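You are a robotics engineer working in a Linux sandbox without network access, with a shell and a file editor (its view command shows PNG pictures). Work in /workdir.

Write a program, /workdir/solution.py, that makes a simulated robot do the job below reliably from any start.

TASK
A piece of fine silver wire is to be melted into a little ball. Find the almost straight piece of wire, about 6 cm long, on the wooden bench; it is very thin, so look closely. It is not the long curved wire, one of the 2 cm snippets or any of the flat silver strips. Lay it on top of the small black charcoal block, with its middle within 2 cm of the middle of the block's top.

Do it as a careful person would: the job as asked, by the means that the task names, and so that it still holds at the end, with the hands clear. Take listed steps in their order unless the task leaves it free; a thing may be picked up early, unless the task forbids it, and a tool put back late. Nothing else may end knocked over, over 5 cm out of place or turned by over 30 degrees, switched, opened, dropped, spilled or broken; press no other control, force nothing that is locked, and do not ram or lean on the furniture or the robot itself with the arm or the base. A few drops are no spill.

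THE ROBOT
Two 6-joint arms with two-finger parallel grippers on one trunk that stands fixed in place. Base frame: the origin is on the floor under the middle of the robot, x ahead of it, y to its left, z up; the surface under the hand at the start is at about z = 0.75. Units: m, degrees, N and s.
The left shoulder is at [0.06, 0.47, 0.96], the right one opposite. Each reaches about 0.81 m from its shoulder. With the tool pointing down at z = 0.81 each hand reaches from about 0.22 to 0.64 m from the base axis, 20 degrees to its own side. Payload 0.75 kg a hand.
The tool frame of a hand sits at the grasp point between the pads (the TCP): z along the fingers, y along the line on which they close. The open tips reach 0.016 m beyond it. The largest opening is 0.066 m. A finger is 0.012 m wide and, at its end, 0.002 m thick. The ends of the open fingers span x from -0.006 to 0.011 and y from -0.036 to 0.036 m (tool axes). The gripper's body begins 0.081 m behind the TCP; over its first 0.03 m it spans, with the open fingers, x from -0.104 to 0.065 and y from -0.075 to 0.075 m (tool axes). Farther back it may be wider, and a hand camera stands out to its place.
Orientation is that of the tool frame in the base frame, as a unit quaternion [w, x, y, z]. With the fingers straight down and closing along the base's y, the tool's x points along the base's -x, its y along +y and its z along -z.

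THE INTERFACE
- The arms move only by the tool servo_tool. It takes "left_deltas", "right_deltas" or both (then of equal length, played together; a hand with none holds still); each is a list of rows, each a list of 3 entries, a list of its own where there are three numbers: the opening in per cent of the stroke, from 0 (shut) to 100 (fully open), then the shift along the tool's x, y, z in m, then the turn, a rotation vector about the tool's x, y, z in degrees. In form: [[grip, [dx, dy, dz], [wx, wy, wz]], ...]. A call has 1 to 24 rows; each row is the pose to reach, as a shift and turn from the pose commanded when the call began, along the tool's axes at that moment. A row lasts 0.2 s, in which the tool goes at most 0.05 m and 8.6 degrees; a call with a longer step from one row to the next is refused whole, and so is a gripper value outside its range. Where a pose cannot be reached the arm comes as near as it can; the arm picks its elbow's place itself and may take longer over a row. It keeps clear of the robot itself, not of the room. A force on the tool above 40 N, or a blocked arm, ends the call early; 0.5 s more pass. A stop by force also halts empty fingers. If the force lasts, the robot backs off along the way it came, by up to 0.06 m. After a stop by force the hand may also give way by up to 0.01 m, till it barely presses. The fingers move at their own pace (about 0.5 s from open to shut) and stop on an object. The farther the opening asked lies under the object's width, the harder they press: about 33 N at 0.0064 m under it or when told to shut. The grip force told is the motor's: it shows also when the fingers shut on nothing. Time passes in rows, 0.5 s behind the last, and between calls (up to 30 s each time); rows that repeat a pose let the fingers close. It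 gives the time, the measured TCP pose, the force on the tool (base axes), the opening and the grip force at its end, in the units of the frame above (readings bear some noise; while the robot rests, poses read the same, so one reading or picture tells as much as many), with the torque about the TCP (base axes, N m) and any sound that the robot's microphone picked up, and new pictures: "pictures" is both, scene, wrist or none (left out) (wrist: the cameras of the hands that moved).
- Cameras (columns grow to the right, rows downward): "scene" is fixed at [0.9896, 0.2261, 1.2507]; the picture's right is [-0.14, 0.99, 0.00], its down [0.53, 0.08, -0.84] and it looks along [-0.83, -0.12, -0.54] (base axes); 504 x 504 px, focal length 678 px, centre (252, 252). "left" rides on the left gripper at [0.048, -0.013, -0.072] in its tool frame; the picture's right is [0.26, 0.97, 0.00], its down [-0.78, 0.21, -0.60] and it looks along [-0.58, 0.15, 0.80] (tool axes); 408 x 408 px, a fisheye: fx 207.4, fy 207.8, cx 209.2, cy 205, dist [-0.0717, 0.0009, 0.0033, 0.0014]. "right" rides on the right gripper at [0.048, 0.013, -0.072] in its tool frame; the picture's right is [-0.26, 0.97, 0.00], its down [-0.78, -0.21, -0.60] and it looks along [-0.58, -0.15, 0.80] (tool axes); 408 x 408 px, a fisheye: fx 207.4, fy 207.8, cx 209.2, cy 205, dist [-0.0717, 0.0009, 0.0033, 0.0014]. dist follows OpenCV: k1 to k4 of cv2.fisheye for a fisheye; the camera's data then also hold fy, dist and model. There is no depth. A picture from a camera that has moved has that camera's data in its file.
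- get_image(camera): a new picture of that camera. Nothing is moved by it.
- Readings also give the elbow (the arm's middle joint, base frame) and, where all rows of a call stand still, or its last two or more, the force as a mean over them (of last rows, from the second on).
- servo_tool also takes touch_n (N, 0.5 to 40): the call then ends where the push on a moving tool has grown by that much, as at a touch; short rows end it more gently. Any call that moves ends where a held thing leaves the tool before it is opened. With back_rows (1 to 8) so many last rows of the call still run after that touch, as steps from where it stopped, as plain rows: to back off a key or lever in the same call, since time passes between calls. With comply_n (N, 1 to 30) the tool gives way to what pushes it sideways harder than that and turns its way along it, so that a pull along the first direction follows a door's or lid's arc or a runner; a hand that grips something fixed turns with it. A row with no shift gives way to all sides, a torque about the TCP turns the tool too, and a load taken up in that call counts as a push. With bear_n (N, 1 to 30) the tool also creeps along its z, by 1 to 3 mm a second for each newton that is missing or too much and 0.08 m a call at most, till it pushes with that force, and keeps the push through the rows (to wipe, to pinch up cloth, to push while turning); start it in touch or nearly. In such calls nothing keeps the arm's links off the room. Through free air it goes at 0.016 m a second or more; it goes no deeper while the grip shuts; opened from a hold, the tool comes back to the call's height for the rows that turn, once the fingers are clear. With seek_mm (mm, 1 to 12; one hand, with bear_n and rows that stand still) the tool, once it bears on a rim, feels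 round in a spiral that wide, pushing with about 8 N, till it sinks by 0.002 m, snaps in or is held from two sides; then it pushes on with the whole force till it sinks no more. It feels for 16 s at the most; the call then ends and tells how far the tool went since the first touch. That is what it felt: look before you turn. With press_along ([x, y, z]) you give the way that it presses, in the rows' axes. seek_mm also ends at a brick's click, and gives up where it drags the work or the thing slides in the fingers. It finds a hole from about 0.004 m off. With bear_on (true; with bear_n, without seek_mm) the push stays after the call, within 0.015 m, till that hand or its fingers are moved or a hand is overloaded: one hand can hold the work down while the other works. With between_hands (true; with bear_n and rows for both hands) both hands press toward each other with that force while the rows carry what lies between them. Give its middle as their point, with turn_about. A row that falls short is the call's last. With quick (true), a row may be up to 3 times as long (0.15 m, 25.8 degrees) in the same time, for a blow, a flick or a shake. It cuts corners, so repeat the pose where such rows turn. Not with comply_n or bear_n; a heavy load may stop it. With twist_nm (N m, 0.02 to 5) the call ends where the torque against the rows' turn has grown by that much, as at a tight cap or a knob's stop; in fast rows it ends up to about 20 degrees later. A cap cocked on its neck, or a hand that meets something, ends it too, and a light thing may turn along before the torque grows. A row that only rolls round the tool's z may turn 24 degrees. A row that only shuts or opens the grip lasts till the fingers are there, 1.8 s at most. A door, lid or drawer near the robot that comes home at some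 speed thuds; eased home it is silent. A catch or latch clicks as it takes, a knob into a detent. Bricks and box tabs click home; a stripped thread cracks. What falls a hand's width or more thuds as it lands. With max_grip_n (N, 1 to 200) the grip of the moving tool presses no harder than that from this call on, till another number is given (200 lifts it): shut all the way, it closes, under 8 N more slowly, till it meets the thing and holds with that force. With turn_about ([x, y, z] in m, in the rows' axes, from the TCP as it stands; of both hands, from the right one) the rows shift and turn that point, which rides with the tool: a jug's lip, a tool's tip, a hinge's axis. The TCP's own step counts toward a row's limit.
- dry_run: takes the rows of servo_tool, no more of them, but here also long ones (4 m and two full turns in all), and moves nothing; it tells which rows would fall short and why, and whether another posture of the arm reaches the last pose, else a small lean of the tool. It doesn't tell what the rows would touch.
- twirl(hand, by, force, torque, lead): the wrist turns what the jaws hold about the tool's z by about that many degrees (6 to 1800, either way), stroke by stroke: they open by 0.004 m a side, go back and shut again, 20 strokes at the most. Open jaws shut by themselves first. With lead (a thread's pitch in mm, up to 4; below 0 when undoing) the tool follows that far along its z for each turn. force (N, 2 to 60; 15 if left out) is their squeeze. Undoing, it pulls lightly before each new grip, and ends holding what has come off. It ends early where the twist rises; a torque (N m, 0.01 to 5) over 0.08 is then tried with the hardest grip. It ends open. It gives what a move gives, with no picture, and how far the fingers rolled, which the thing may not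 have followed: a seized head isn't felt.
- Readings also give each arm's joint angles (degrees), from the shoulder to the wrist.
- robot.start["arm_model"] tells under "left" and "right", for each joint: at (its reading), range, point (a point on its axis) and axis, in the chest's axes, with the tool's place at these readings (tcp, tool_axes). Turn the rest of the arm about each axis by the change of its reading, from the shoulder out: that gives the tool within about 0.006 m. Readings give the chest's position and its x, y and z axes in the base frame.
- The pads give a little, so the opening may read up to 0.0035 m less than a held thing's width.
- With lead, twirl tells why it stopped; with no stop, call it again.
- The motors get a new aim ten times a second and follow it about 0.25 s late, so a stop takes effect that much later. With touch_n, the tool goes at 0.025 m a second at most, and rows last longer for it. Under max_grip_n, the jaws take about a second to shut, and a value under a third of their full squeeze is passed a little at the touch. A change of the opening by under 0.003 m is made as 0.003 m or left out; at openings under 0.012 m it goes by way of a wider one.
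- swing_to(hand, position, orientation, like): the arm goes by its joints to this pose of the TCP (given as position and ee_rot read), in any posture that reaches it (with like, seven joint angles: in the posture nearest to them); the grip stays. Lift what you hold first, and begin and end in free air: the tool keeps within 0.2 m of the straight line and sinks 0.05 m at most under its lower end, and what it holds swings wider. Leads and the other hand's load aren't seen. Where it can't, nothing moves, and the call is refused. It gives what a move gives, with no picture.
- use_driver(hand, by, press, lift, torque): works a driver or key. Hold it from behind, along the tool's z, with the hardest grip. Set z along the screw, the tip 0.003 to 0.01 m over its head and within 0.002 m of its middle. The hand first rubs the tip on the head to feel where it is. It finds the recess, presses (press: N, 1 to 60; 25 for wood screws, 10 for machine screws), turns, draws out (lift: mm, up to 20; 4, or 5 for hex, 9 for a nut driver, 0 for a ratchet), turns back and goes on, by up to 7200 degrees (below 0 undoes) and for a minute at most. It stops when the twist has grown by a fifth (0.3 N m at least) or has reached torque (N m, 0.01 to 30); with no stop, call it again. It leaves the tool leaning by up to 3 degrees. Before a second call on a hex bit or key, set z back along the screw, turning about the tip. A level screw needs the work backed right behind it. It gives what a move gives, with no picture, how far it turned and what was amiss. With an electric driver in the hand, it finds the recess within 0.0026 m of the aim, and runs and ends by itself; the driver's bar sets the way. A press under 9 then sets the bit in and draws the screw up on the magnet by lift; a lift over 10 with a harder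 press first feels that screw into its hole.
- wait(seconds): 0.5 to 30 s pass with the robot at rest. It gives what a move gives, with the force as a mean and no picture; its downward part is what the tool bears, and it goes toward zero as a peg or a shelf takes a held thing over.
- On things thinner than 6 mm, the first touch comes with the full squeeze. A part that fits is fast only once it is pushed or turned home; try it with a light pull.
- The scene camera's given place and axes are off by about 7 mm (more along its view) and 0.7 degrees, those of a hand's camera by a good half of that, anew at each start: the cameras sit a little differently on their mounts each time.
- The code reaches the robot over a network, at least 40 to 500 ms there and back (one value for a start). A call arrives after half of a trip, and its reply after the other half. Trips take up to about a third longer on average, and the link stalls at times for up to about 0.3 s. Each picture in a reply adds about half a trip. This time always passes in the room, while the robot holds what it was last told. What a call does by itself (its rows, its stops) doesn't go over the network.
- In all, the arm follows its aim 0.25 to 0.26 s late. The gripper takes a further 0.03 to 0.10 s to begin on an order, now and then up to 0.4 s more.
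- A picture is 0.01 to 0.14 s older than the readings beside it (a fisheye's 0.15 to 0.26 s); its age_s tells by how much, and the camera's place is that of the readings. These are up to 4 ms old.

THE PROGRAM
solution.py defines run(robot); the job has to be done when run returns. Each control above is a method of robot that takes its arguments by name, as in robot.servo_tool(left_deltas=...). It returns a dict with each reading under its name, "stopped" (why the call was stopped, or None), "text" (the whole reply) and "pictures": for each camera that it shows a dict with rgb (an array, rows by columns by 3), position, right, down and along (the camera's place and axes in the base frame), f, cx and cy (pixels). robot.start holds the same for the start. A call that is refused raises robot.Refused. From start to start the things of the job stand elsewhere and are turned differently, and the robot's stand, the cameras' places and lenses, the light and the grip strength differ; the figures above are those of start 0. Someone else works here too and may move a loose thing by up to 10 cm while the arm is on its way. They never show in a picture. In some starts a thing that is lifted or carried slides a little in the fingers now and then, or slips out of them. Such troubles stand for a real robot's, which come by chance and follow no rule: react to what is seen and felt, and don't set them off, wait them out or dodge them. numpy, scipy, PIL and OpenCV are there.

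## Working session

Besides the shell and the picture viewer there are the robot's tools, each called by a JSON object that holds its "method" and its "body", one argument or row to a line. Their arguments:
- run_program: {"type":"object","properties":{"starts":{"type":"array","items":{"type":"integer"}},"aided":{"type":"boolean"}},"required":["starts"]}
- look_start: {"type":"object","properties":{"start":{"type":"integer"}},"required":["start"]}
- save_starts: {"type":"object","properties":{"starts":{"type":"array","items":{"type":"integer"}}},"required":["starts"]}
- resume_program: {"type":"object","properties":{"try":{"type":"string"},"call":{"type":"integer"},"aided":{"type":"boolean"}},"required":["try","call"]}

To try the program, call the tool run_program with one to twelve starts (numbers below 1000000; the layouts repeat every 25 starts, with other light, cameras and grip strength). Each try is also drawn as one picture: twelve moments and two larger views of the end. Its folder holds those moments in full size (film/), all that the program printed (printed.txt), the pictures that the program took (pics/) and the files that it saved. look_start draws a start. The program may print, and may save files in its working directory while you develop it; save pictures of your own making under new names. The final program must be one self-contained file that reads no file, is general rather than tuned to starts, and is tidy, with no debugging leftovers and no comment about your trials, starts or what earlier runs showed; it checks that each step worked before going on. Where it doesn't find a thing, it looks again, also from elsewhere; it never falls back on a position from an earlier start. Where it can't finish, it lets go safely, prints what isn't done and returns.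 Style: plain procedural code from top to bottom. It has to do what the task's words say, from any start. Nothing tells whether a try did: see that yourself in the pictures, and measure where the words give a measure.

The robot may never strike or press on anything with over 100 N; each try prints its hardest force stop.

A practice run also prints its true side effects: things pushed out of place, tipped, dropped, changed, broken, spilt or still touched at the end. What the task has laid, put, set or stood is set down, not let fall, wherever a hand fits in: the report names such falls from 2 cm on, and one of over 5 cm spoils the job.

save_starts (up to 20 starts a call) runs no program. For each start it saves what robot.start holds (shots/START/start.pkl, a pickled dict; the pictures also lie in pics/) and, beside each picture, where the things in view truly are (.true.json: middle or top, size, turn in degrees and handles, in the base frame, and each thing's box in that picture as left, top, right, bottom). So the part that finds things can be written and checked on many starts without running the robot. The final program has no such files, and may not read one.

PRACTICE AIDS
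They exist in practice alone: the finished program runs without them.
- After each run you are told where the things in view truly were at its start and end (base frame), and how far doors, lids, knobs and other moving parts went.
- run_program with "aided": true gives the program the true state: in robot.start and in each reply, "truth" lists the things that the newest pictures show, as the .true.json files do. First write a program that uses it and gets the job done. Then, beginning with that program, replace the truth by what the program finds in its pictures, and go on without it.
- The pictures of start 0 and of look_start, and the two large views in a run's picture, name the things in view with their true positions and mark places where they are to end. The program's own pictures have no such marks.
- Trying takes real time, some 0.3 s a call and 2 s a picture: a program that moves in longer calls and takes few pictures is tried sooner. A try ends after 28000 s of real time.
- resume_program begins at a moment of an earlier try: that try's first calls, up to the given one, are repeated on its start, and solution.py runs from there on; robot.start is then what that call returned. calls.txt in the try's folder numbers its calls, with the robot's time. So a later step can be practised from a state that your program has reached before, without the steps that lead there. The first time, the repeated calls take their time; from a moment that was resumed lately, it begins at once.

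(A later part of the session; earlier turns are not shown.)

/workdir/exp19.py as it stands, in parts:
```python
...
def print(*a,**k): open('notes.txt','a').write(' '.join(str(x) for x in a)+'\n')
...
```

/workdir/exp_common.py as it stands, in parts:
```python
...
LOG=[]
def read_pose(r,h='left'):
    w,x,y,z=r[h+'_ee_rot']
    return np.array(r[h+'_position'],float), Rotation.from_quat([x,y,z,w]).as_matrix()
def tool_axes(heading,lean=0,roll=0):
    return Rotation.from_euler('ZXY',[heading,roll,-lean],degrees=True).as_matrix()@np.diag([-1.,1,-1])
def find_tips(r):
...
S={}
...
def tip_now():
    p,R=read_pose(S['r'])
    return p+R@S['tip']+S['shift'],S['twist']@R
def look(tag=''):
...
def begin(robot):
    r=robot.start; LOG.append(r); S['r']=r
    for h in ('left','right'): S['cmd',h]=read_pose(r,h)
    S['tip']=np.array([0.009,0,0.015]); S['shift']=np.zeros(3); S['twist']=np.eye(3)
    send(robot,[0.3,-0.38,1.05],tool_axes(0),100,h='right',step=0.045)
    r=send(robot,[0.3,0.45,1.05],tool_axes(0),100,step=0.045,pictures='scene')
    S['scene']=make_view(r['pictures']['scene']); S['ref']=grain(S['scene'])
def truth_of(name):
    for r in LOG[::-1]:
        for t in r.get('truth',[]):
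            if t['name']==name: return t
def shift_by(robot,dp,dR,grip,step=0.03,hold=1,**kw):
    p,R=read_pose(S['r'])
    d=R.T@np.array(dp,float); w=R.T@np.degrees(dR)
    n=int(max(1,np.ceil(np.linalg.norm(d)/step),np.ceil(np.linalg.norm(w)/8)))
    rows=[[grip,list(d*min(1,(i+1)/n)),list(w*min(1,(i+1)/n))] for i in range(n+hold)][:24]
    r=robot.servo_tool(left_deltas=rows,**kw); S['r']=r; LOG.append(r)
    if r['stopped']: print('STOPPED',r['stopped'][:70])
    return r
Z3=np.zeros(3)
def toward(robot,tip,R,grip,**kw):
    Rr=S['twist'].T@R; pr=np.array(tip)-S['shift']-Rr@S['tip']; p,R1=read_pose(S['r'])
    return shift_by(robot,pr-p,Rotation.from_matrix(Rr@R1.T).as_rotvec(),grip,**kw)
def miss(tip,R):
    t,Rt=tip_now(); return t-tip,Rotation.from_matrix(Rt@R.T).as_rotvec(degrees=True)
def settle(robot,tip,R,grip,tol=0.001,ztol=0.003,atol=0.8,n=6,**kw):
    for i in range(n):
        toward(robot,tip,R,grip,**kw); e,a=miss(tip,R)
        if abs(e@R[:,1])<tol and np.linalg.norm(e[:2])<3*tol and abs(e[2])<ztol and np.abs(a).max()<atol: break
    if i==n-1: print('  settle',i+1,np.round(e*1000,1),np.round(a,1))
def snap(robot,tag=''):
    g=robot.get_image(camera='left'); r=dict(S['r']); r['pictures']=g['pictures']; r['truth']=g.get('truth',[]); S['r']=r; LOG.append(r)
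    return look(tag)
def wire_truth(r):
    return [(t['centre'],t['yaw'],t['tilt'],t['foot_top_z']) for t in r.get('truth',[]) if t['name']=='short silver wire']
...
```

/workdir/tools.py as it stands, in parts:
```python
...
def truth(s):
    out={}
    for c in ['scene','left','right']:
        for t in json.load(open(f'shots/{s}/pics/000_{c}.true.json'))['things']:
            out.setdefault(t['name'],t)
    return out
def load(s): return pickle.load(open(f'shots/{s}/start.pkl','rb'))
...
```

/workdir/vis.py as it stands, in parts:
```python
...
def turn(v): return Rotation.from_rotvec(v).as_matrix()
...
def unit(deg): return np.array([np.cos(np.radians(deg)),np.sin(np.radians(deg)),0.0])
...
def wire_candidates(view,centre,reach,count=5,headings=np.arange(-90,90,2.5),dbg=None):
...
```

```bash
cd /workdir; cat runs/019_*/res.txt | grep -v '^#' | cut -c1-230 | sed -e "s/'//g" -e 's/| off.*| SHUT/| SHUT/' | awk 'NR%2==0' | head -40; python3 - <<'E'
from tools import *
t=truth(0)
for k,v in t.items():
    if any(s in k for s in ('tweez','wire','pick','offcut','strip')): print(k,{a:b for a,b in v.items() if a not in('name','box')})
E
```

```text
flat -1 {along: 14, press: 4, force: 2} 8.2/0.0 z17.1 F10 w0 t0 | SHUT 0.8/1.1 z17.3 F6 w0 t0 | 0.8/1.4 z17.3 F8 w0 t0 | 0.8/1.6 z17.2 F-0 w0 t0 | UP 0.8/1.8 z34.7 F-9 w0 t0 
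FLIP -1 {along: -21, press: 4, force: 6} 8.4/1.1 z16.8 F11 w2 t117 | SHUT 0.0/25.5 z18.4 F-0 w1 t4 | 0.0/25.8 z18.3 F-3 w0 t0 | 0.0/26.0 z18.4 F-9 w0 t0 | UP 0.0/25.6 z52.2 F-8 w0 t0 
flat -1 {along: 21, press: 1, force: 6} 7.8/0.1 z17.2 F6 w0 t0 | SHUT 0.0/0.8 z17.2 F6 w0 t0 | 0.0/0.5 z17.2 F6 w0 t0 | 0.0/0.1 z17.2 F-2 w0 t0 | UP 0.0/0.1 z34.1 F-9 w0 t0 
gone [([1.026, -1.559, 0.0], 56.0, 0, [0.0, 0.001])]
no wire {score: 0.5363005995750427, at: array([0.46624139, 0.12565681, 0.75      ]), heading: np.float64(-72.5), side: -1, on: 0.582382321357727, beyond: 0.05466127395629883}
flat 1 {along: 0, press: 1, force: 2} 8.0/0.1 z19.0 F8 w0 t0 | SHUT 0.0/0.0 z18.9 F6 w-741 t31 | 0.0/0.1 z18.9 F6 w-750 t0 | 0.0/0.1 z19.2 F-1 w-750 t0 | UP 0.0/0.2 z42.8 F-9 w-750 t0 LOST
flat 1 {along: 0, press: 1, force: 6} 8.0/0.1 z18.6 F8 w0 t0 | SHUT 0.2/0.6 z19.1 F9 w2 t66 | 0.2/0.2 z19.2 F9 w2 t66 | 0.0/0.0 z19.6 F-2 w2 t69 | UP 0.0/0.0 z41.4 F-10 w2 t63 
flat 1 {along: -7, press: 4, force: 2} 8.0/0.3 z18.9 F10 w0 t0 | SHUT 0.5/0.2 z18.7 F8 w1 t20 | 0.7/1.4 z18.7 F9 w1 t20 | 0.5/0.8 z19.3 F-2 w0 t1 | UP 0.2/0.1 z41.8 F-9 w0 t180 
FLIP -1 {along: -21, press: 1, force: 6} 8.0/0.0 z19.0 F8 w0 t180 | SHUT 0.0/0.2 z18.9 F7 w-750 t0 | 0.0/0.0 z18.9 F7 w-750 t0 | 0.0/0.0 z19.2 F-3 w-750 t0 | UP 0.0/0.1 z45.2 F-9 w-750 t0 LOST
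flat 1 {along: 0, press: 4, force: 6} 8.0/0.2 z16.5 F9 w0 t0 | SHUT 0.6/1.3 z16.4 F7 w1 t20 | 0.6/1.9 z16.4 F7 w1 t20 | 0.2/0.7 z16.9 F7 w2 t40 | UP 0.2/0.0 z32.0 F-8 w2 t63 
flat 1 {along: 21, press: 4, force: 2} 8.7/0.0 z16.4 F10 w0 t0 | SHUT 0.0/25.3 z16.2 F8 w-695 t91 | 0.0/25.6 z16.2 F8 w-750 t0 | 0.0/25.6 z16.3 F0 w-750 t0 | UP 0.0/26.1 z31.8 F-8 w-750 t0 LOST
flat -1 {along: 0, press: 1, force: 6} 7.7/0.1 z17.3 F8 w0 t0 | SHUT 0.0/1.7 z18.0 F3 w0 t0 | 0.0/0.8 z18.1 F1 w0 t0 | 0.0/0.0 z18.3 F-7 w0 t0 | UP 0.0/0.0 z47.2 F-10 w0 t0 
flat -1 {along: -14, press: 4, force: 6} 7.9/0.0 z17.3 F9 w0 t0 | SHUT 0.2/0.8 z17.8 F9 w0 t0 | 0.2/1.0 z17.9 F9 w0 t0 | 0.0/0.0 z18.0 F1 w0 t0 | UP 0.0/0.0 z36.9 F-8 w0 t0 
flat 1 {along: 0, press: 1, force: 6} 7.9/0.0 z17.3 F7 w0 t0 | SHUT 0.5/1.9 z17.0 F8 w0 t0 | 0.5/2.5 z17.0 F7 w0 t0 | 0.5/2.4 z17.4 F-3 w4 t24 | UP 0.5/2.5 z37.9 F-10 w24 t24 HELD
gone [([0.39, 0.125, 0.0], -52.0, 0, [0.0, 0.001])]
flat 1 {along: -14, press: 4, force: 2} 7.4/1.1 z15.8 F10 w0 t0 | SHUT 0.0/1.7 z16.5 F8 w0 t2 | 0.0/0.9 z16.5 F9 w0 t2 | 0.0/0.1 z16.5 F-1 w0 t1 | UP 0.0/0.1 z36.6 F-8 w0 t0 
flat 1 {along: -14, press: 4, force: 2} 8.6/1.5 z15.8 F9 w0 t0 | SHUT 8.6/2.2 z15.8 F9 w0 t0 | 8.6/1.7 z15.8 F8 w0 t0 | 0.0/22.9 z16.4 F-1 w0 t0 | UP 0.0/22.9 z35.3 F-8 w0 t0 
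flat 1 {along: 0, press: 1, force: 6} 8.3/1.1 z15.8 F8 w0 t0 | SHUT 0.6/0.9 z15.8 F6 w1 t21 | 0.6/0.1 z15.8 F5 w1 t21 | 0.6/0.4 z15.8 F-2 w1 t22 | UP 0.6/0.0 z35.9 F-9 w-750 t180 LOST
flat 1 {along: 0, press: 1, force: 6} 8.1/0.4 z16.2 F8 w0 t0 | SHUT 0.7/1.6 z16.3 F6 w1 t20 | 0.7/1.2 z16.3 F6 w1 t20 | 0.2/0.0 z16.9 F1 w2 t65 | UP 0.2/0.0 z35.2 F-8 w2 t62 
flat 1 {along: -14, press: 1, force: 2} 8.1/0.7 z16.3 F8 w0 t0 | SHUT 0.3/0.5 z16.4 F4 w0 t0 | 0.3/0.3 z16.4 F4 w0 t0 | 0.2/0.0 z17.1 F-0 w0 t0 | UP 0.2/0.0 z36.7 F-9 w0 t0 
flat 1 {along: 21, press: 1, force: 6} 8.0/0.0 z16.3 F7 w0 t0 | SHUT 0.0/0.1 z16.7 F8 w1 t3 | 0.0/0.0 z16.8 F8 w0 t0 | 0.1/0.1 z17.0 F-0 w0 t0 | UP 0.0/0.0 z31.5 F-9 w0 t0 
flat 1 {along: 0, press: 4, force: 6} 8.0/0.0 z16.1 F9 w0 t0 | SHUT 0.0/0.0 z16.7 F8 w2 t70 | 0.0/0.0 z16.7 F9 w2 t70 | 0.0/0.4 z16.8 F-1 w2 t68 | UP 0.0/0.1 z32.0 F-9 w2 t62 
flat 1 {along: 0, press: 4, force: 6} 7.8/0.0 z16.0 F9 w0 t0 | SHUT 0.6/2.3 z16.2 F7 w0 t0 | 0.6/3.1 z16.2 F8 w0 t0 | 0.6/2.8 z16.2 F0 w0 t0 | UP 0.0/0.1 z23.4 F0 w0 t0 
flat 1 {along: 0, press: 4, force: 6} 8.2/0.3 z14.9 F14 w0 t0 | SHUT 1.4/4.1 z14.6 F15 w0 t0 | 1.4/4.3 z14.6 F15 w0 t0 | 0.5/1.3 z15.0 F1 w1 t20 | UP 0.2/0.1 z41.8 F-9 w2 t62 
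flat 1 {along: -14, press: 1, force: 2} 8.2/0.4 z15.2 F6 w0 t0 | SHUT 0.7/1.0 z15.0 F4 w1 t24 | 0.7/1.0 z15.0 F6 w1 t24 | 0.5/0.4 z15.8 F-7 w2 t67 | UP 0.5/0.0 z45.8 F-10 w0 t0 
flat 1 {along: 0, press: 4, force: 6} 7.9/0.0 z14.9 F13 w0 t0 | SHUT 1.7/4.9 z14.9 F13 w0 t0 | 1.4/4.9 z14.9 F13 w0 t0 | 0.2/0.5 z15.4 F-0 w2 t67 | UP 0.0/0.0 z40.5 F-9 w0 t0 
flat 1 {along: 7, press: 1, force: 2} 8.6/0.3 z15.1 F9 w0 t0 | SHUT 1.9/1.7 z14.8 F9 w0 t0 | 1.9/1.4 z14.8 F9 w0 t0 | 0.0/26.2 z15.9 F-2 w0 t0 | UP 0.0/26.0 z44.0 F-9 w0 t0 
flat 1 {along: 14, press: 1, force: 6} 7.9/0.0 z14.7 F8 w0 t0 | SHUT 0.5/1.5 z15.5 F9 w0 t2 | 0.5/1.2 z15.5 F7 w0 t2 | 0.0/0.5 z15.7 F-3 w0 t0 | UP 0.0/0.0 z44.1 F-10 w0 t0 
flat 1 {along: 0, press: 1, force: 2} 8.0/0.6 z14.9 F8 w0 t0 | SHUT 0.7/1.5 z15.1 F7 w3 t20 | 0.7/1.9 z15.1 F7 w3 t20 | 0.7/1.3 z15.1 F-6 w3 t20 | UP 0.7/1.5 z44.4 F-8 w33 t19 HELD
flat 1 {along: 14, press: 4, force: 6} 8.0/0.1 z15.0 F10 w0 t0 | SHUT 0.2/0.7 z15.3 F11 w0 t1 | 0.2/0.5 z15.4 F11 w0 t1 | 0.0/0.1 z18.6 F0 w0 t0 | UP 0.0/0.1 z40.2 F-11 w0 t0 
flat 1 {along: 0, press: 1, force: 6} 8.5/0.1 z15.0 F9 w0 t0 | SHUT 0.0/31.0 z15.0 F8 w0 t0 | 0.0/31.7 z15.0 F7 w3 t20 | 0.0/32.0 z15.0 F-6 w3 t19 | UP 0.0/32.4 z45.0 F-9 w33 t19 HELD
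no wire {score: 0.22301962971687317, at: array([0.3654551 , 0.22622598, 0.75      ]), heading: np.float64(-72.5), side: -1, on: 0.3180038630962372, beyond: 0.09026303887367249}
flat 1 {along: 0, press: 4, force: 6} 7.5/0.0 z14.9 F9 w0 t0 | SHUT 0.5/4.4 z14.7 F8 w1 t19 | 0.5/4.1 z14.7 F7 w1 t19 | 0.0/1.7 z15.4 F1 w2 t74 | UP 0.0/0.1 z15.6 F1 w2 t69 
FLIP -1 {along: 21, press: 1, force: 2} 7.3/0.1 z14.4 F7 w0 t180 | SHUT 0.0/0.7 z14.9 F7 w4 t72 | 0.0/0.5 z14.9 F7 w4 t72 | 0.0/0.5 z15.2 F-1 w4 t109 | UP 0.0/0.0 z32.2 F-6 w0 t180 
FLIP -1 {along: 21, press: 1, force: 6} 8.8/0.9 z14.5 F7 w0 t180 | SHUT 0.0/26.1 z15.0 F6 w1 t175 | 0.0/25.8 z15.1 F6 w1 t175 | 0.0/25.8 z15.4 F-1 w0 t180 | UP 0.0/25.8 z30.7 F-7 w0 t180 
FLIP -1 {along: 21, press: 1, force: 6} 8.1/0.0 z14.6 F7 w0 t180 | SHUT 0.5/1.0 z14.7 F6 w1 t166 | 0.5/1.3 z14.6 F5 w2 t163 | 0.3/0.1 z16.5 F1 w0 t180 | UP 0.3/0.2 z32.5 F-8 w0 t180 
FLIP -1 {along: 0, press: 4, force: 2} 8.8/1.0 z14.5 F8 w0 t180 | SHUT 2.3/2.7 z14.5 F8 w0 t180 | 2.3/1.9 z14.5 F8 w0 t180 | 1.8/0.0 z14.9 F-1 w0 t180 | UP 0.0/25.8 z31.8 F-8 w0 t180 
flat 1 {along: 7, press: 1, force: 6} 7.0/0.3 z15.0 F10 w0 t0 | SHUT 0.2/6.6 z15.0 F9 w7 t20 | 0.2/6.0 z15.0 F9 w7 t20 | 0.2/6.2 z15.4 F-5 w7 t19 | UP 0.2/6.3 z43.5 F-11 w35 t19 HELD
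flat -1 {along: 14, press: 1, force: 6} 8.3/0.5 z14.9 F9 w0 t0 | SHUT 0.0/25.6 z15.6 F10 w1 t7 | 0.0/25.9 z15.5 F10 w1 t4 | 0.0/26.0 z15.7 F-4 w0 t0 | UP 0.0/26.3 z44.8 F-9 w0 t0 
flat -1 {along: 7, press: 1, force: 2} 7.4/0.2 z14.9 F8 w0 t0 | SHUT 0.4/5.6 z14.9 F6 w0 t0 | 0.4/5.1 z14.9 F6 w0 t0 | 0.4/4.9 z15.0 F-7 w3 t19 | UP 0.4/5.1 z44.3 F-9 w32 t20 HELD
short silver wire {'centre': [0.541, 0.146, 0.75], 'size': [0.054, 0.024, 0.001], 'yaw': -90.0, 'tilt': 0, 'foot_top_z': [0.75, 0.751]}
brass tweezers arm {'centre': [0.439, 0.227, 0.755], 'moves': 'turns', 'axis': [0.0, 0.0, -1.0], 'pivot': [0.41, 0.193, 0.755], 'now': -0.0, 'shut_open': [0.0, 4.0]}
thin silver offcut {'centre': [0.447, 0.086, 0.75], 'size': [0.026, 0.011, 0.0], 'yaw': -90.0, 'tilt': 0, 'foot_top_z': [0.75, 0.75]}
brass tweezers {'centre': [0.44, 0.221, 0.755], 'size': [0.134, 0.006, 0.01], 'yaw': 46.0, 'tilt': 0, 'foot_top_z': [0.75, 0.76]}
short silver offcut {'centre': [0.394, 0.228, 0.75], 'size': [0.028, 0.007, 0.0], 'yaw': -90.0, 'tilt': 0, 'foot_top_z': [0.75, 0.75]}
```

```bash
cd /workdir; cat > t_life.py <<'E'
import glob,pickle,sys
for d in sorted(glob.glob('runs/019_*/log.pkl')+glob.glob('runs/020_*/log.pkl')):
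    L=pickle.load(open(d,'rb')); seq=[]
    for r in L:
        w=[t for t in r.get('truth',[]) if t['name']=='short silver wire']
        if w and 'left_position' in r: seq.append((r['clock'],w[0]['tilt'],round(r['left_position'][2]*1000-750),round(r['left_finger_gap']*1000,1)))
    for i,s in enumerate(seq):
        if 50<s[1]<130 and s[2]>28 and not(50<seq[i-1][1]<130 and seq[i-1][2]>28):
            print(d[5:16],' '.join('%.1f:t%d,z%d'%(q[0]-s[0],q[1],q[2]) for q in seq[i-2:i+5]))
E
python3 t_life.py; cat runs/020_*/res.txt | grep -E "lean': (35|48|4[0-9])" | sed -e "s/'//g" -e 's/| off.*| SHUT/| SHUT/' | cut -c1-220 | head -30
```

```text
019_start10 -2.5:t117,z22 -1.3:t117,z22 0.0:t117,z64 1.2:t117,z64 2.4:t117,z61 3.5:t117,z58 3.5:t117,z58
019_start10 -2.3:t117,z26 -1.1:t117,z27 0.0:t117,z29 1.2:t117,z35 2.3:t117,z35 2.3:t117,z35 4.7:t117,z34
019_start27 -2.9:t66,z19 -1.8:t69,z20 0.0:t63,z41 1.1:t0,z42 2.4:t0,z78 3.6:t0,z74 4.7:t0,z52
019_start27 -3.1:t69,z19 -1.7:t73,z20 0.0:t63,z40 1.3:t0,z43 2.7:t0,z79 3.8:t0,z72 4.9:t0,z52
019_start3/ -3.0:t20,z16 -1.7:t40,z17 0.0:t63,z32 1.1:t0,z34 2.6:t0,z75 3.7:t0,z71 4.8:t0,z56
019_start53 -2.7:t20,z16 -1.7:t65,z17 0.0:t62,z35 1.1:t0,z37 2.3:t0,z74 3.4:t0,z74 4.5:t0,z55
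019_start53 -2.7:t70,z17 -1.7:t68,z17 0.0:t62,z32 1.1:t0,z33 2.3:t0,z75 3.4:t0,z75 4.4:t0,z53
019_start57 -3.1:t0,z15 -1.8:t20,z15 0.0:t62,z42 1.3:t0,z43 2.8:t0,z74 4.1:t0,z68 5.3:t0,z51
020_start2/ -3.1:t73,z19 -1.8:t77,z19 0.0:t119,z42 1.3:t180,z45 2.8:t180,z78 4.0:t180,z71 5.3:t180,z52
020_start27 -3.1:t21,z19 -1.8:t68,z19 0.0:t63,z39 1.1:t0,z41 2.4:t0,z80 3.5:t0,z71 4.6:t0,z52
020_start28 -2.8:t18,z18 -1.6:t68,z18 0.0:t62,z46 1.0:t0,z46 2.2:t0,z71 3.1:t0,z70 4.1:t0,z50
020_start3/ -2.8:t179,z18 -1.7:t112,z18 0.0:t118,z45 1.5:t180,z46 2.7:t180,z50 3.6:t180,z50 4.6:t180,z51
020_start53 -2.7:t15,z18 -1.6:t17,z18 0.0:t89,z45 1.9:t89,z38 3.6:t89,z23 5.4:t89,z18 7.3:t89,z18
020_start7/ -3.0:t0,z15 -1.8:t0,z15 0.0:t87,z37 1.4:t87,z74 2.4:t87,z66 3.4:t87,z51 3.4:t87,z51
020_start8/ -2.7:t119,z15 -1.7:t118,z15 0.0:t117,z35 1.6:t120,z36 3.3:t120,z31 4.8:t119,z21 6.6:t119,z17
020_start8/ -3.7:t119,z15 -2.0:t114,z15 0.0:t124,z39 1.1:t124,z42 2.4:t124,z77 3.4:t124,z70 4.5:t124,z51
020_start8/ -3.4:t124,z51 -1.0:t124,z28 0.0:t124,z30 0.0:t124,z30 2.3:t124,z21 4.2:t124,z16 6.0:t124,z14
020_start8/ -2.4:t115,z26 -1.3:t115,z26 0.0:t115,z58 1.0:t115,z60 2.1:t115,z60 3.2:t115,z55 3.2:t115,z55
flat 1 {along: -7, press: 1, force: 6, lean: 48} 7.8/0.1 z17.9 F7 w0 t0 | SHUT 0.6/1.9 z18.3 F5 w1 t18 | 0.6/1.9 z18.3 F5 w1 t18 | 0.0/0.8 z18.2 F-6 w2 t68 | UP 0.0/0.1 z46.5 F-11 w2 t62 
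flat 1 {along: 0, press: 1, force: 6, lean: 48} 8.1/0.0 z17.8 F9 w0 t0 | SHUT 0.3/1.3 z18.0 F6 w0 t3 | 0.3/2.0 z18.0 F5 w0 t2 | 0.6/1.6 z17.8 F-3 w1 t17 | UP 0.0/0.1 z45.6 F-11 w0 t0 
flat 1 {along: 7, press: 1, force: 6, lean: 48} 8.1/0.1 z18.1 F10 w0 t0 | SHUT 0.6/1.8 z18.0 F6 w5 t153 | 0.6/1.5 z18.0 F5 w5 t154 | 0.6/1.4 z17.9 F-6 w5 t154 | UP 0.6/1.4 z44.1 F-11 w31 t153 HELD
FLIP -1 {along: -7, press: 1, force: 6, lean: 48} 8.1/0.1 z18.0 F8 w0 t180 | SHUT 0.0/21.2 z17.9 F8 w0 t180 | 0.0/21.6 z17.9 F8 w0 t180 | 0.0/21.3 z18.1 F-6 w0 t180 | UP 0.0/21.2 z42.0 F-12 w0 t180 
FLIP -1 {along: -7, press: 1, force: 6, lean: 48} 8.1/0.5 z17.9 F11 w0 t180 | SHUT 0.0/0.1 z18.4 F8 w2 t112 | 0.0/0.1 z18.4 F8 w2 t112 | 0.0/0.0 z18.2 F-2 w2 t113 | UP 0.0/0.1 z44.9 F-12 w0 t180 
FLIP -1 {along: 0, press: 1, force: 6, lean: 48} 8.1/0.1 z17.7 F7 w0 t180 | SHUT 0.0/0.1 z18.8 F8 w0 t180 | 0.3/0.1 z18.7 F7 w0 t179 | 0.3/0.1 z18.3 F-7 w0 t179 | UP 0.0/0.1 z45.2 F-12 w0 t180 
FLIP -1 {along: 0, press: 1, force: 6, lean: 48} 8.4/0.1 z17.9 F9 w0 t180 | SHUT 0.6/0.1 z17.9 F10 w0 t177 | 0.6/0.4 z17.9 F8 w0 t180 | 0.6/0.1 z17.9 F-6 w0 t180 | UP 0.6/0.0 z44.5 F-12 w0 t180 
FLIP -1 {along: 0, press: 1, force: 6, lean: 48} 7.3/0.3 z17.9 F8 w0 t180 | SHUT 0.0/0.2 z18.5 F7 w0 t179 | 0.0/0.0 z18.5 F8 w0 t179 | 0.0/0.1 z17.8 F-5 w0 t180 | UP 0.0/0.1 z45.3 F-12 w0 t180 
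FLIP -1 {along: 0, press: 1, force: 6, lean: 35} 7.8/0.1 z17.9 F7 w0 t180 | SHUT 0.0/0.6 z18.3 F7 w0 t177 | 0.0/0.3 z18.4 F7 w0 t178 | 0.0/0.6 z18.6 F-3 w0 t179 | UP 0.0/0.0 z42.7 F-9 w0 t180 
FLIP -1 {along: 7, press: 1, force: 6, lean: 35} 8.1/0.1 z17.8 F9 w0 t180 | SHUT 0.3/0.2 z18.3 F9 w0 t178 | 0.3/0.3 z18.3 F8 w0 t177 | 0.0/0.0 z18.5 F-2 w0 t179 | UP 0.0/0.1 z40.5 F-10 w0 t180 
flat 1 {along: 0, press: 1, force: 6, lean: 48} 8.0/0.0 z18.1 F10 w0 t0 | SHUT 0.4/1.2 z18.2 F7 w1 t17 | 0.4/1.3 z18.2 F8 w1 t17 | 0.6/1.6 z18.1 F-4 w1 t18 | UP 0.0/0.1 z45.5 F-11 w0 t180 
FLIP -1 {along: 0, press: 1, force: 6, lean: 48} 8.0/0.1 z18.2 F9 w0 t180 | SHUT 0.0/0.1 z18.9 F7 w0 t180 | 0.0/0.0 z18.8 F7 w0 t180 | 0.0/0.0 z18.6 F-5 w0 t178 | UP 0.0/0.1 z46.4 F-11 w0 t180 
FLIP -1 {along: -7, press: 1, force: 6, lean: 48} 8.0/0.1 z18.1 F6 w0 t180 | SHUT 0.4/1.4 z18.4 F5 w1 t163 | 0.4/1.7 z18.4 F4 w1 t163 | 0.6/1.2 z17.9 F-6 w1 t163 | UP 0.0/0.1 z46.7 F-12 w0 t180 
FLIP -1 {along: 7, press: 1, force: 6, lean: 48} 8.0/0.2 z18.0 F9 w0 t180 | SHUT 0.4/0.7 z18.1 F7 w0 t179 | 0.4/1.0 z18.1 F6 w0 t179 | 0.2/0.8 z18.3 F-4 w2 t112 | UP 0.2/0.1 z45.2 F-11 w2 t118 
FLIP -1 {along: 7, press: 1, force: 6, lean: 35} 8.2/0.1 z18.2 F9 w0 t180 | SHUT 0.6/1.1 z18.1 F6 w0 t179 | 0.6/1.1 z18.1 F5 w0 t179 | 0.2/0.1 z18.0 F-6 w0 t180 | UP 0.2/0.0 z43.4 F-9 w0 t180 
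FLIP -1 {along: 7, press: 1, force: 6, lean: 35} 8.6/0.2 z17.8 F9 w0 t180 | SHUT 0.0/25.9 z18.6 F8 w1 t175 | 0.0/25.9 z18.7 F8 w1 t176 | 0.0/25.9 z18.7 F-2 w0 t179 | UP 0.0/26.2 z41.7 F-11 w0 t180 
FLIP -1 {along: -7, press: 1, force: 6, lean: 35} 8.0/0.1 z20.4 F6 w0 t180 | SHUT 0.0/0.0 z20.6 F6 w0 t180 | 0.0/0.1 z20.5 F6 w0 t180 | 0.0/0.1 z18.7 F-7 w0 t180 | UP 0.0/0.0 z44.9 F-9 w0 t180 
FLIP -1 {along: 7, press: 1, force: 6, lean: 48} 8.0/0.1 z17.7 F7 w0 t180 | SHUT 0.6/1.6 z17.9 F5 w1 t160 | 0.6/2.0 z17.9 F6 w1 t155 | 0.0/0.2 z18.1 F-4 w0 t179 | UP 0.0/0.1 z44.7 F-12 w0 t180 
FLIP -1 {along: 7, press: 1, force: 6, lean: 48} 8.2/0.9 z17.7 F10 w0 t180 | SHUT 0.2/0.0 z18.2 F8 w0 t179 | 0.4/0.0 z18.3 F8 w0 t178 | 0.2/0.1 z17.9 F-5 w0 t179 | UP 0.2/0.0 z44.7 F-11 w0 t180 
FLIP -1 {along: 0, press: 1, force: 6, lean: 48} 8.4/0.0 z17.7 F10 w0 t180 | SHUT 0.0/25.9 z18.3 F8 w0 t180 | 0.0/26.4 z18.3 F7 w0 t179 | 0.0/25.8 z18.2 F-5 w0 t180 | UP 0.0/25.6 z45.4 F-11 w0 t180 
flat 1 {along: 7, press: 1, force: 6, lean: 48} 7.9/0.0 z17.8 F6 w0 t0 | SHUT 0.3/2.1 z17.8 F4 w1 t14 | 0.3/2.0 z17.8 F4 w1 t15 | 0.4/2.1 z18.2 F-7 w1 t17 | UP 0.6/3.2 z44.7 F-11 w31 t89 HELD
flat 1 {along: 0, press: 1, force: 6, lean: 48} 8.4/0.1 z18.3 F8 w0 t0 | SHUT 0.0/25.6 z18.0 F8 w0 t180 | 0.0/25.5 z18.0 F7 w0 t180 | 0.0/26.0 z18.0 F-6 w0 t180 | UP 0.0/26.2 z47.5 F-10 w0 t180 
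FLIP -1 {along: 0, press: 1, force: 6, lean: 35} 7.9/0.1 z18.9 F7 w0 t180 | SHUT 0.3/2.2 z19.0 F5 w0 t180 | 0.3/1.7 z19.0 F4 w0 t180 | 0.3/1.8 z19.0 F-1 w0 t180 | UP 0.0/0.1 z21.9 F4 w0 t180 
FLIP -1 {along: -7, press: 1, force: 6, lean: 48} 7.9/0.0 z17.5 F10 w0 t180 | SHUT 0.3/1.7 z17.6 F7 w0 t179 | 0.3/1.4 z17.6 F6 w0 t179 | 0.6/2.3 z17.4 F-6 w1 t160 | UP 0.0/0.0 z42.5 F-13 w0 t180 
```

```bash
cd /workdir; cat > exp_h.py <<'E'
import json
def st(r):
    w=wire_truth(r)
    return [round(r['left_finger_gap']*1000,1),r['left_finger_force'],round(r['left_position'][2]*1000-750,1),round(r['left_contact_force'][2]),round(w[0][0][2]*1000-750) if w else None,w[0][2] if w else None]
def down(): return list(read_pose(S['r'])[1].T@[0,0,-1.])
def touch(robot,grip,press):
    for k in range(4):
        z=S['r']['left_position'][2]; r=shift_by(robot,Z3,Z3,grip,hold=5,bear_n=press,press_along=down())
        if z-r['left_position'][2]<0.00025 and r['left_contact_force'][2]>5: break
    return r
def note(**a): open('res.txt','a').write(json.dumps(a,default=lambda x:x.tolist() if hasattr(x,'tolist') else float(x))+'\n')
def print(*a,**k): open('notes.txt','a').write(' '.join(str(x) for x in a)+'\n')
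def play(robot,rows,**kw):
    """rows of (grip, world shift of the tip, world rotvec rad)"""
    p,R=read_pose(S['r']); arm=R@S['tip']
    out=[[g,list(R.T@(np.array(d,float)+arm-turn(w)@arm)),list(R.T@np.degrees(w))] for g,d,w in rows]
    r=robot.servo_tool(left_deltas=out,**kw); S['r']=r; LOG.append(r)
    if r['stopped']: print('STOPPED',r['stopped'][:70])
    return r
def offs(g,R,hd,side):
    e,a=miss(np.array([g[0],g[1],0.75]),R)
    return [round(x,1) for x in (1000*e@unit(hd),1000*e@unit(hd+90)*side,1000*e[2],-side*a@unit(hd),a@unit(hd+90),a[2])]+['o']
def start_up(robot):
    begin(robot)
    r=toward(robot,[0.42,0.05,0.93],tool_axes(-45,10),100,hold=3,pictures='wrist'); t=find_tips(r); S['corner']=t[0]; S['tip']=t[0]-[0.005,0,0]; look('survey'); S['off']=0
    return np.random.default_rng(int(S['scene']['rgb'].sum())+SEED)
def locate(robot,lean=0):
    t=truth_of('short silver wire'); c=np.array(t['centre'],float); flipped=t['tilt']>90
    hd=(t['yaw']+(-23.5 if flipped else 23.5)+150)%180-150
    at=c+S['off']
    toward(robot,[at[0],at[1],0.80],tool_axes(hd,lean),60,max_grip_n=200)
    settle(robot,[at[0],at[1],0.78],tool_axes(hd,lean),60,tol=0.005,ztol=0.006,atol=4); v=snap(robot,'hover')
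    w=wire_candidates(v,at,0.055,1,hd+np.arange(-8,9,1.))[0]
    if w['score']<0.3 or np.linalg.norm(w['at']-at)>0.035: note(end='no wire'); return
    S['off']=w['at']-c; w['tilt']=t['tilt']
    return w
def finish(robot,out,g,R):
    wt=wire_truth(S['r']); held=bool(wt and wt[0][0][2]>0.757)
    if held:
        r=robot.wait(seconds=3); S['r']=dict(S['r'],**r); out['wait']=st(r)
        settle(robot,[g[0],g[1],0.757],R,0,step=0.005,tol=0.003,atol=3)
        touch(robot,0,1)
        r=shift_by(robot,Z3,Z3,9,hold=1,max_grip_n=200); out['open']=st(r)
        r=shift_by(robot,[0,0,0.04],Z3,9,step=0.01,hold=1)
    r=shift_by(robot,Z3,Z3,60,hold=0)
    if not wire_truth(r):
        r=robot.get_image(camera='left'); LOG.append(r)
    lost=not wire_truth(r) or wire_truth(r)[0][0][2]<0.7
    note(held=held,lost=bool(lost),**out)
    for x in LOG[40:-3]: x.pop('pictures',None)
    return lost
E
cat > exp20.py <<'E'
def trial(robot):
    rng=start_up(robot)
    for n in range(TRIES):
        w=locate(robot)
        if w is None: return
        case=choose(rng,n,w['tilt']>90); at,hd,s=w['at'],w['heading'],w['side']
        psi=case['psi']; G0,G1=case['G']; h=hd+psi; R=tool_axes(h)
        g=at+s*(G0*0.00066/2+0.001)*unit(h+90)
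        settle(robot,[g[0],g[1],0.765],R,G0,step=0.01); snap(robot,'low')
        settle(robot,[g[0],g[1],0.755],R,G0,step=0.005)
        r=touch(robot,G0,1); out=dict(case=case,tilt=w['tilt'],side=s,land=st(r),off=offs(g,R,hd,s))
        r=shift_by(robot,Z3,Z3,G1,hold=0); out['roll']=st(r)
        end=at+case['end']/1000*unit(hd)-s*0.0006*unit(hd+90); d=end-tip_now()[0]; d[2]=0
        Z=np.array([0,0,0.025]); W=np.radians([0,0,-psi])
        if case['grab']:
            r=play(robot,[(G1,Z,Z3),(G1,Z+d*0.8,W*0.7),(G1,d,W),(G1,d,W),(0,d,W)],quick=True); out['grab']=st(r); out['off2']=offs(end,tool_axes(hd),hd,s)
        else:
            r=play(robot,[(G1,Z,Z3),(G1,Z,Z3)]); out['free']=st(r)
            r=play(robot,[(G1,Z3,Z3)]); out['free2']=st(r)
        r=shift_by(robot,[0,0,0.04],Z3,0 if case['grab'] else G1,step=0.01,hold=0); out['up']=st(r)
        if finish(robot,out,end,tool_axes(hd)): return
E
cat > cases.py <<'E'
SEED=3; TRIES=8
def choose(rng,n,flipped):
    return dict(psi=int(rng.choice([-30,-15,15,30])),G=[(12,18),(20,25)][int(rng.integers(2))],grab=int(n>=5),end=int(rng.choice([-22,22])))
E
cat > agg.py <<'E'
import sys,glob,json,collections
def rows(*runs):
    out=[]
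    for run in runs:
        for d in sorted(glob.glob(f'runs/{run}_*/res.txt')):
            for l in open(d):
                r=json.loads(l); r['start']=d.split('start')[1].split('/')[0]; r['run']=run
                if 'case' in r: out.append(r)
    return out
def table(R,key):
    T=collections.defaultdict(lambda:[0,0,0])
    for r in R: t=T[key(r)]; t[0]+=1; t[1]+=r['held']; t[2]+=r['lost']
    print('  '.join('%s n%d H%d L%d;'%(k,*T[k]) for k in sorted(T,key=str)))
def line(r,skip=('wait','open','up')):
    def f(s): return ' '.join(str(x) for x in s[:-1]) if s[-1]=='o' else '%s/%.0f z%s F%s w%s t%s'%tuple(s)
    return ' '.join([r['start'],''.join('%s%s '%(k[:3],str(v).replace(' ','')) for k,v in r['case'].items()),'t%d'%r['tilt']]+['|%s %s'%(k[:2],f(r[k])) for k in r if isinstance(r[k],list) and k not in skip]+['HELD'*r['held']+'LOST'*r['lost']])
if __name__=='__main__':
    R=rows(*[a for a in sys.argv[1:] if a!='-v'])
    if '-v' in sys.argv:
        for r in R: print(line(r))
    for k in R[0]['case']: print(k,end=': '); table(R,lambda r:str(r['case'].get(k)))
    print('start',end=': '); table(R,lambda r:r['start'])
E
cat vis.py exp_common.py exp_h.py cases.py exp20.py > solution.py
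```

```text
(no output)
```

{"method": "run_program", "body": {
  "starts": [3,7,27],
  "aided": true
}}

```text
start 3: the program ran to its end; ended at 185 s after 134 calls; force stops 0; side effects: none; picture: runs/028_start3/film.png
truly, at the start (base frame, m): short silver wire middle [0.345, -0.005, 0.75], turned -90.0 degrees; charcoal block middle [0.613, 0.098, 0.76], turned 179.0 degrees; silver bezel strip middle [0.328, 0.204, 0.751], turned -90.0 degrees; long silver offcut middle [0.38, 0.231, 0.75], turned -90.0 degrees; first silver bezel strip bend middle [0.336, 0.186, 0.75], turned to 0.0 degrees (shut 0.0, open 80.0); short silver offcut middle [0.394, 0.228, 0.75], turned -90.0 degrees; second silver bezel strip bend middle [0.345, 0.17, 0.75], turned to 0.0 degrees (shut 0.0, open 80.0); brass tweezers middle [0.44, 0.221, 0.755], turned 46.0 degrees; third silver bezel strip bend middle [0.352, 0.154, 0.751], turned to 0.0 degrees (shut 0.0, open 80.0); brass tweezers arm middle [0.439, 0.227, 0.755], turned to -0.0 degrees (shut 0.0, open 4.0); fourth silver bezel strip bend middle [0.358, 0.141, 0.752], turned to 0.0 degrees (shut 0.0, open 80.0); soldering pick middle [0.434, 0.177, 0.754], turned 43.0 degrees; silver star plate middle [0.464, 0.143, 0.75], turned -90.0 degrees; silver star plate middle [0.487, 0.176, 0.75], turned -90.0 degrees; torch igniter button middle [0.585, -0.075, 0.897], slid to -0.0 (shut 0.0, open 0.005); torch gas knob middle [0.585, -0.1, 0.875], turned to 0.0 degrees (shut 0.0, open 120.0)
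truly, at the end (base frame, m): short silver wire middle [0.334, -0.021, 0.75], turned -51.0 degrees; charcoal block middle [0.613, 0.098, 0.76], turned 179.0 degrees; first long silver wire bend middle [0.417, 0.064, 0.75], turned to -0.0 degrees (shut 0.0, open 80.0); long silver wire middle [0.403, 0.096, 0.75], turned -90.0 degrees; fourth silver bezel strip bend middle [0.358, 0.141, 0.752], turned to 0.0 degrees (shut 0.0, open 80.0); thin silver offcut middle [0.447, 0.086, 0.75], turned -90.0 degrees; third silver bezel strip bend middle [0.352, 0.154, 0.751], turned to 0.0 degrees (shut 0.0, open 80.0); silver star plate middle [0.47, 0.115, 0.75], turned -90.0 degrees; soldering pick middle [0.434, 0.177, 0.754], turned 43.0 degrees; purple stone middle [0.466, 0.142, 0.752], turned -90.0 degrees; silver star plate middle [0.464, 0.143, 0.75], turned -90.0 degrees; brass tweezers middle [0.44, 0.221, 0.755], turned 46.0 degrees; long silver offcut middle [0.38, 0.231, 0.75], turned -90.0 degrees; pink stone middle [0.489, 0.175, 0.752], turned -90.0 degrees; silver star plate middle [0.487, 0.176, 0.75], turned -90.0 degrees; brass tweezers arm middle [0.439, 0.227, 0.755], turned to -0.0 degrees (shut 0.0, open 4.0)
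truly, parts that move: first silver bezel strip bend turns from 0 (shut) to 80 (open) degrees: 0 at the start, 0 to 0 on the way, 0 at the end; second silver bezel strip bend turns from 0 (shut) to 80 (open) degrees: 0 at the start, 0 to 0 on the way, 0 at the end; third silver bezel strip bend turns from 0 (shut) to 80 (open) degrees: 0 at the start, 0 to 0 on the way, 0 at the end; brass tweezers arm turns from 0 (shut) to 4 (open) degrees: -0 at the start, -0 to -0 on the way, -0 at the end; fourth silver bezel strip bend turns from 0 (shut) to 80 (open) degrees: 0 at the start, 0 to 0 on the way, 0 at the end; torch igniter button slides from 0 (shut) to 5 (open) mm: -0 at the start, -0 to -0 on the way, -0 at the end; torch gas knob turns from 0 (shut) to 120 (open) degrees: 0 at the start, 0 to 0 on the way, 0 at the end; third hand jaw turns from 0 (shut) to 10 (open) degrees: -0 at the start, -0 to -0 on the way, -0 at the end

start 7: the program ran to its end; ended at 166 s after 132 calls; force stops 0; side effects: none; picture: runs/028_start7/film.png
truly, at the start (base frame, m): short silver wire middle [0.337, 0.201, 0.75], turned -90.0 degrees; charcoal block middle [0.495, 0.158, 0.76], turned 25.0 degrees; soldering block middle [0.409, 0.556, 0.786], turned -69.0 degrees; third hand jaw middle [0.58, 0.439, 0.826], turned to -0.0 degrees (shut 0.0, open 10.0); long silver offcut middle [0.38, 0.331, 0.75], turned -90.0 degrees; short silver offcut middle [0.394, 0.328, 0.75], turned -90.0 degrees; brass tweezers arm middle [0.439, 0.327, 0.755], turned to -0.0 degrees (shut 0.0, open 4.0); brass tweezers middle [0.44, 0.321, 0.755], turned 46.0 degrees; soldering board middle [0.451, 0.565, 0.771], turned -90.0 degrees; third hand arm middle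 [0.59, 0.401, 0.818], turned to 0.0 degrees (shut -25.0, open 50.0); silver bezel strip middle [0.328, 0.304, 0.751], turned -90.0 degrees; wire rack middle [0.443, 0.576, 0.757], turned -90.0 degrees; first silver bezel strip bend middle [0.336, 0.286, 0.75], turned to 0.0 degrees (shut 0.0, open 80.0); soldering pick middle [0.434, 0.277, 0.754], turned 43.0 degrees; third hand swivel middle [0.61, 0.371, 0.818], turned to 0.0 degrees (shut -80.0, open 80.0); second silver bezel strip bend middle [0.345, 0.27, 0.75], turned to 0.0 degrees (shut 0.0, open 80.0)
truly, at the end (base frame, m): short silver wire middle [0.333, 0.205, 0.75], turned -93.0 degrees; charcoal block middle [0.495, 0.158, 0.76], turned 25.0 degrees; fourth silver bezel strip bend middle [0.358, 0.241, 0.752], turned to 0.0 degrees (shut 0.0, open 80.0); third silver bezel strip bend middle [0.352, 0.254, 0.751], turned to 0.0 degrees (shut 0.0, open 80.0); long silver wire middle [0.403, 0.196, 0.75], turned -90.0 degrees; second silver bezel strip bend middle [0.345, 0.27, 0.75], turned to 0.0 degrees (shut 0.0, open 80.0); first silver bezel strip bend middle [0.336, 0.286, 0.75], turned to 0.0 degrees (shut 0.0, open 80.0); thin silver offcut middle [0.447, 0.186, 0.75], turned -90.0 degrees; soldering pick middle [0.434, 0.277, 0.754], turned 43.0 degrees; silver bezel strip middle [0.328, 0.304, 0.751], turned -90.0 degrees; silver star plate middle [0.47, 0.215, 0.75], turned -90.0 degrees; purple stone middle [0.466, 0.242, 0.752], turned -90.0 degrees; red stone middle [0.475, 0.214, 0.752], turned -60.0 degrees; silver star plate middle [0.464, 0.243, 0.75], turned -90.0 degrees; long silver offcut middle [0.38, 0.331, 0.75], turned -90.0 degrees; short silver offcut middle [0.394,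 0.328, 0.75], turned -90.0 degrees
truly, parts that move: third hand jaw turns from 0 (shut) to 10 (open) degrees: -0 at the start, -0 to -0 on the way, -0 at the end; brass tweezers arm turns from 0 (shut) to 4 (open) degrees: -0 at the start, -0 to -0 on the way, -0 at the end; third hand arm turns from -25 (shut) to 50 (open) degrees: 0 at the start, 0 to 0 on the way, 0 at the end; first silver bezel strip bend turns from 0 (shut) to 80 (open) degrees: 0 at the start, 0 to 0 on the way, 0 at the end; third hand swivel turns from -80 (shut) to 80 (open) degrees: 0 at the start, 0 to 0 on the way, 0 at the end; second silver bezel strip bend turns from 0 (shut) to 80 (open) degrees: 0 at the start, 0 to 0 on the way, 0 at the end; torch igniter button slides from 0 (shut) to 5 (open) mm: -0 at the start, -0 to -0 on the way, -0 at the end; torch gas knob turns from 0 (shut) to 120 (open) degrees: 0 at the start, 0 to 0 on the way, 0 at the end

start 27: the program ran to its end; ended at 182 s after 133 calls; force stops 0; side effects: bezel strip bend4 was changed; picture: runs/028_start27/film.png
truly, at the start (base frame, m): short silver wire middle [0.354, 0.12, 0.75], turned -90.0 degrees; charcoal block middle [0.488, 0.017, 0.76], turned -32.0 degrees; brass tweezers arm middle [0.439, 0.227, 0.755], turned to -0.0 degrees (shut 0.0, open 4.0); brass tweezers middle [0.44, 0.221, 0.755], turned 46.0 degrees; short silver offcut middle [0.394, 0.228, 0.75], turned -90.0 degrees; soldering pick middle [0.434, 0.177, 0.754], turned 43.0 degrees; third hand arm middle [0.59, 0.301, 0.818], turned to 0.0 degrees (shut -25.0, open 50.0); long silver offcut middle [0.38, 0.231, 0.75], turned -90.0 degrees; silver star plate middle [0.486, 0.176, 0.75],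 turned -90.0 degrees; third hand jaw middle [0.58, 0.339, 0.826], turned to -0.0 degrees (shut 0.0, open 10.0); third hand swivel middle [0.61, 0.271, 0.818], turned to 0.0 degrees (shut -80.0, open 80.0); silver star plate middle [0.464, 0.144, 0.75], turned -90.0 degrees; first silver bezel strip bend middle [0.336, 0.186, 0.75], turned to 0.0 degrees (shut 0.0, open 80.0); second silver bezel strip bend middle [0.345, 0.17, 0.75], turned to 0.0 degrees (shut 0.0, open 80.0); third silver bezel strip bend middle [0.352, 0.154, 0.751], turned to 0.0 degrees (shut 0.0, open 80.0); silver bezel strip middle [0.328, 0.204, 0.751], turned -90.0 degrees
truly, at the end (base frame, m): short silver wire middle [0.355, 0.125, 0.751], turned -58.0 degrees; charcoal block middle [0.488, 0.017, 0.76], turned -32.0 degrees; fourth silver bezel strip bend middle [0.357, 0.148, 0.752], turned to -14.2 degrees (shut 0.0, open 80.0); third silver bezel strip bend middle [0.348, 0.159, 0.751], turned to 5.1 degrees (shut 0.0, open 80.0); second silver bezel strip bend middle [0.337, 0.172, 0.751], turned to 3.9 degrees (shut 0.0, open 80.0); first silver bezel strip bend middle [0.325, 0.186, 0.751], turned to 0.0 degrees (shut 0.0, open 80.0); soldering pick middle [0.437, 0.177, 0.754], turned 44.0 degrees; silver bezel strip middle [0.312, 0.201, 0.75], turned -75.0 degrees; long silver offcut middle [0.38, 0.231, 0.75], turned -90.0 degrees; short silver offcut middle [0.394, 0.228, 0.75], turned -90.0 degrees; brass tweezers middle [0.44, 0.221, 0.755], turned 46.0 degrees; silver star plate middle [0.464, 0.144, 0.75], turned -90.0 degrees; brass tweezers arm middle [0.439, 0.227, 0.755], turned to -0.0 degrees (shut 0.0, open 4.0); silver star plate middle [0.486, 0.176, 0.75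], turned -90.0 degrees; third hand stand middle [0.61, 0.272, 0.781], turned -90.0 degrees; steel bench block middle [0.35, -0.3, 0.76], turned -86.0 degrees
truly, parts that move: brass tweezers arm turns from 0 (shut) to 4 (open) degrees: -0 at the start, -0 to -0 on the way, -0 at the end; third hand arm turns from -25 (shut) to 50 (open) degrees: 0 at the start, 0 to 0 on the way, 0 at the end; third hand jaw turns from 0 (shut) to 10 (open) degrees: -0 at the start, -0 to -0 on the way, -0 at the end; third hand swivel turns from -80 (shut) to 80 (open) degrees: 0 at the start, 0 to 0 on the way, 0 at the end; first silver bezel strip bend turns from 0 (shut) to 80 (open) degrees: 0 at the start, 0 to 0 on the way, 0 at the end; second silver bezel strip bend turns from 0 (shut) to 80 (open) degrees: 0 at the start, 0 to 3.9 on the way, 3.9 at the end; third silver bezel strip bend turns from 0 (shut) to 80 (open) degrees: 0 at the start, 0 to 5.1 on the way, 5.1 at the end; torch igniter button slides from 0 (shut) to 5 (open) mm: -0 at the start, -0 to -0 on the way, -0 at the end
```

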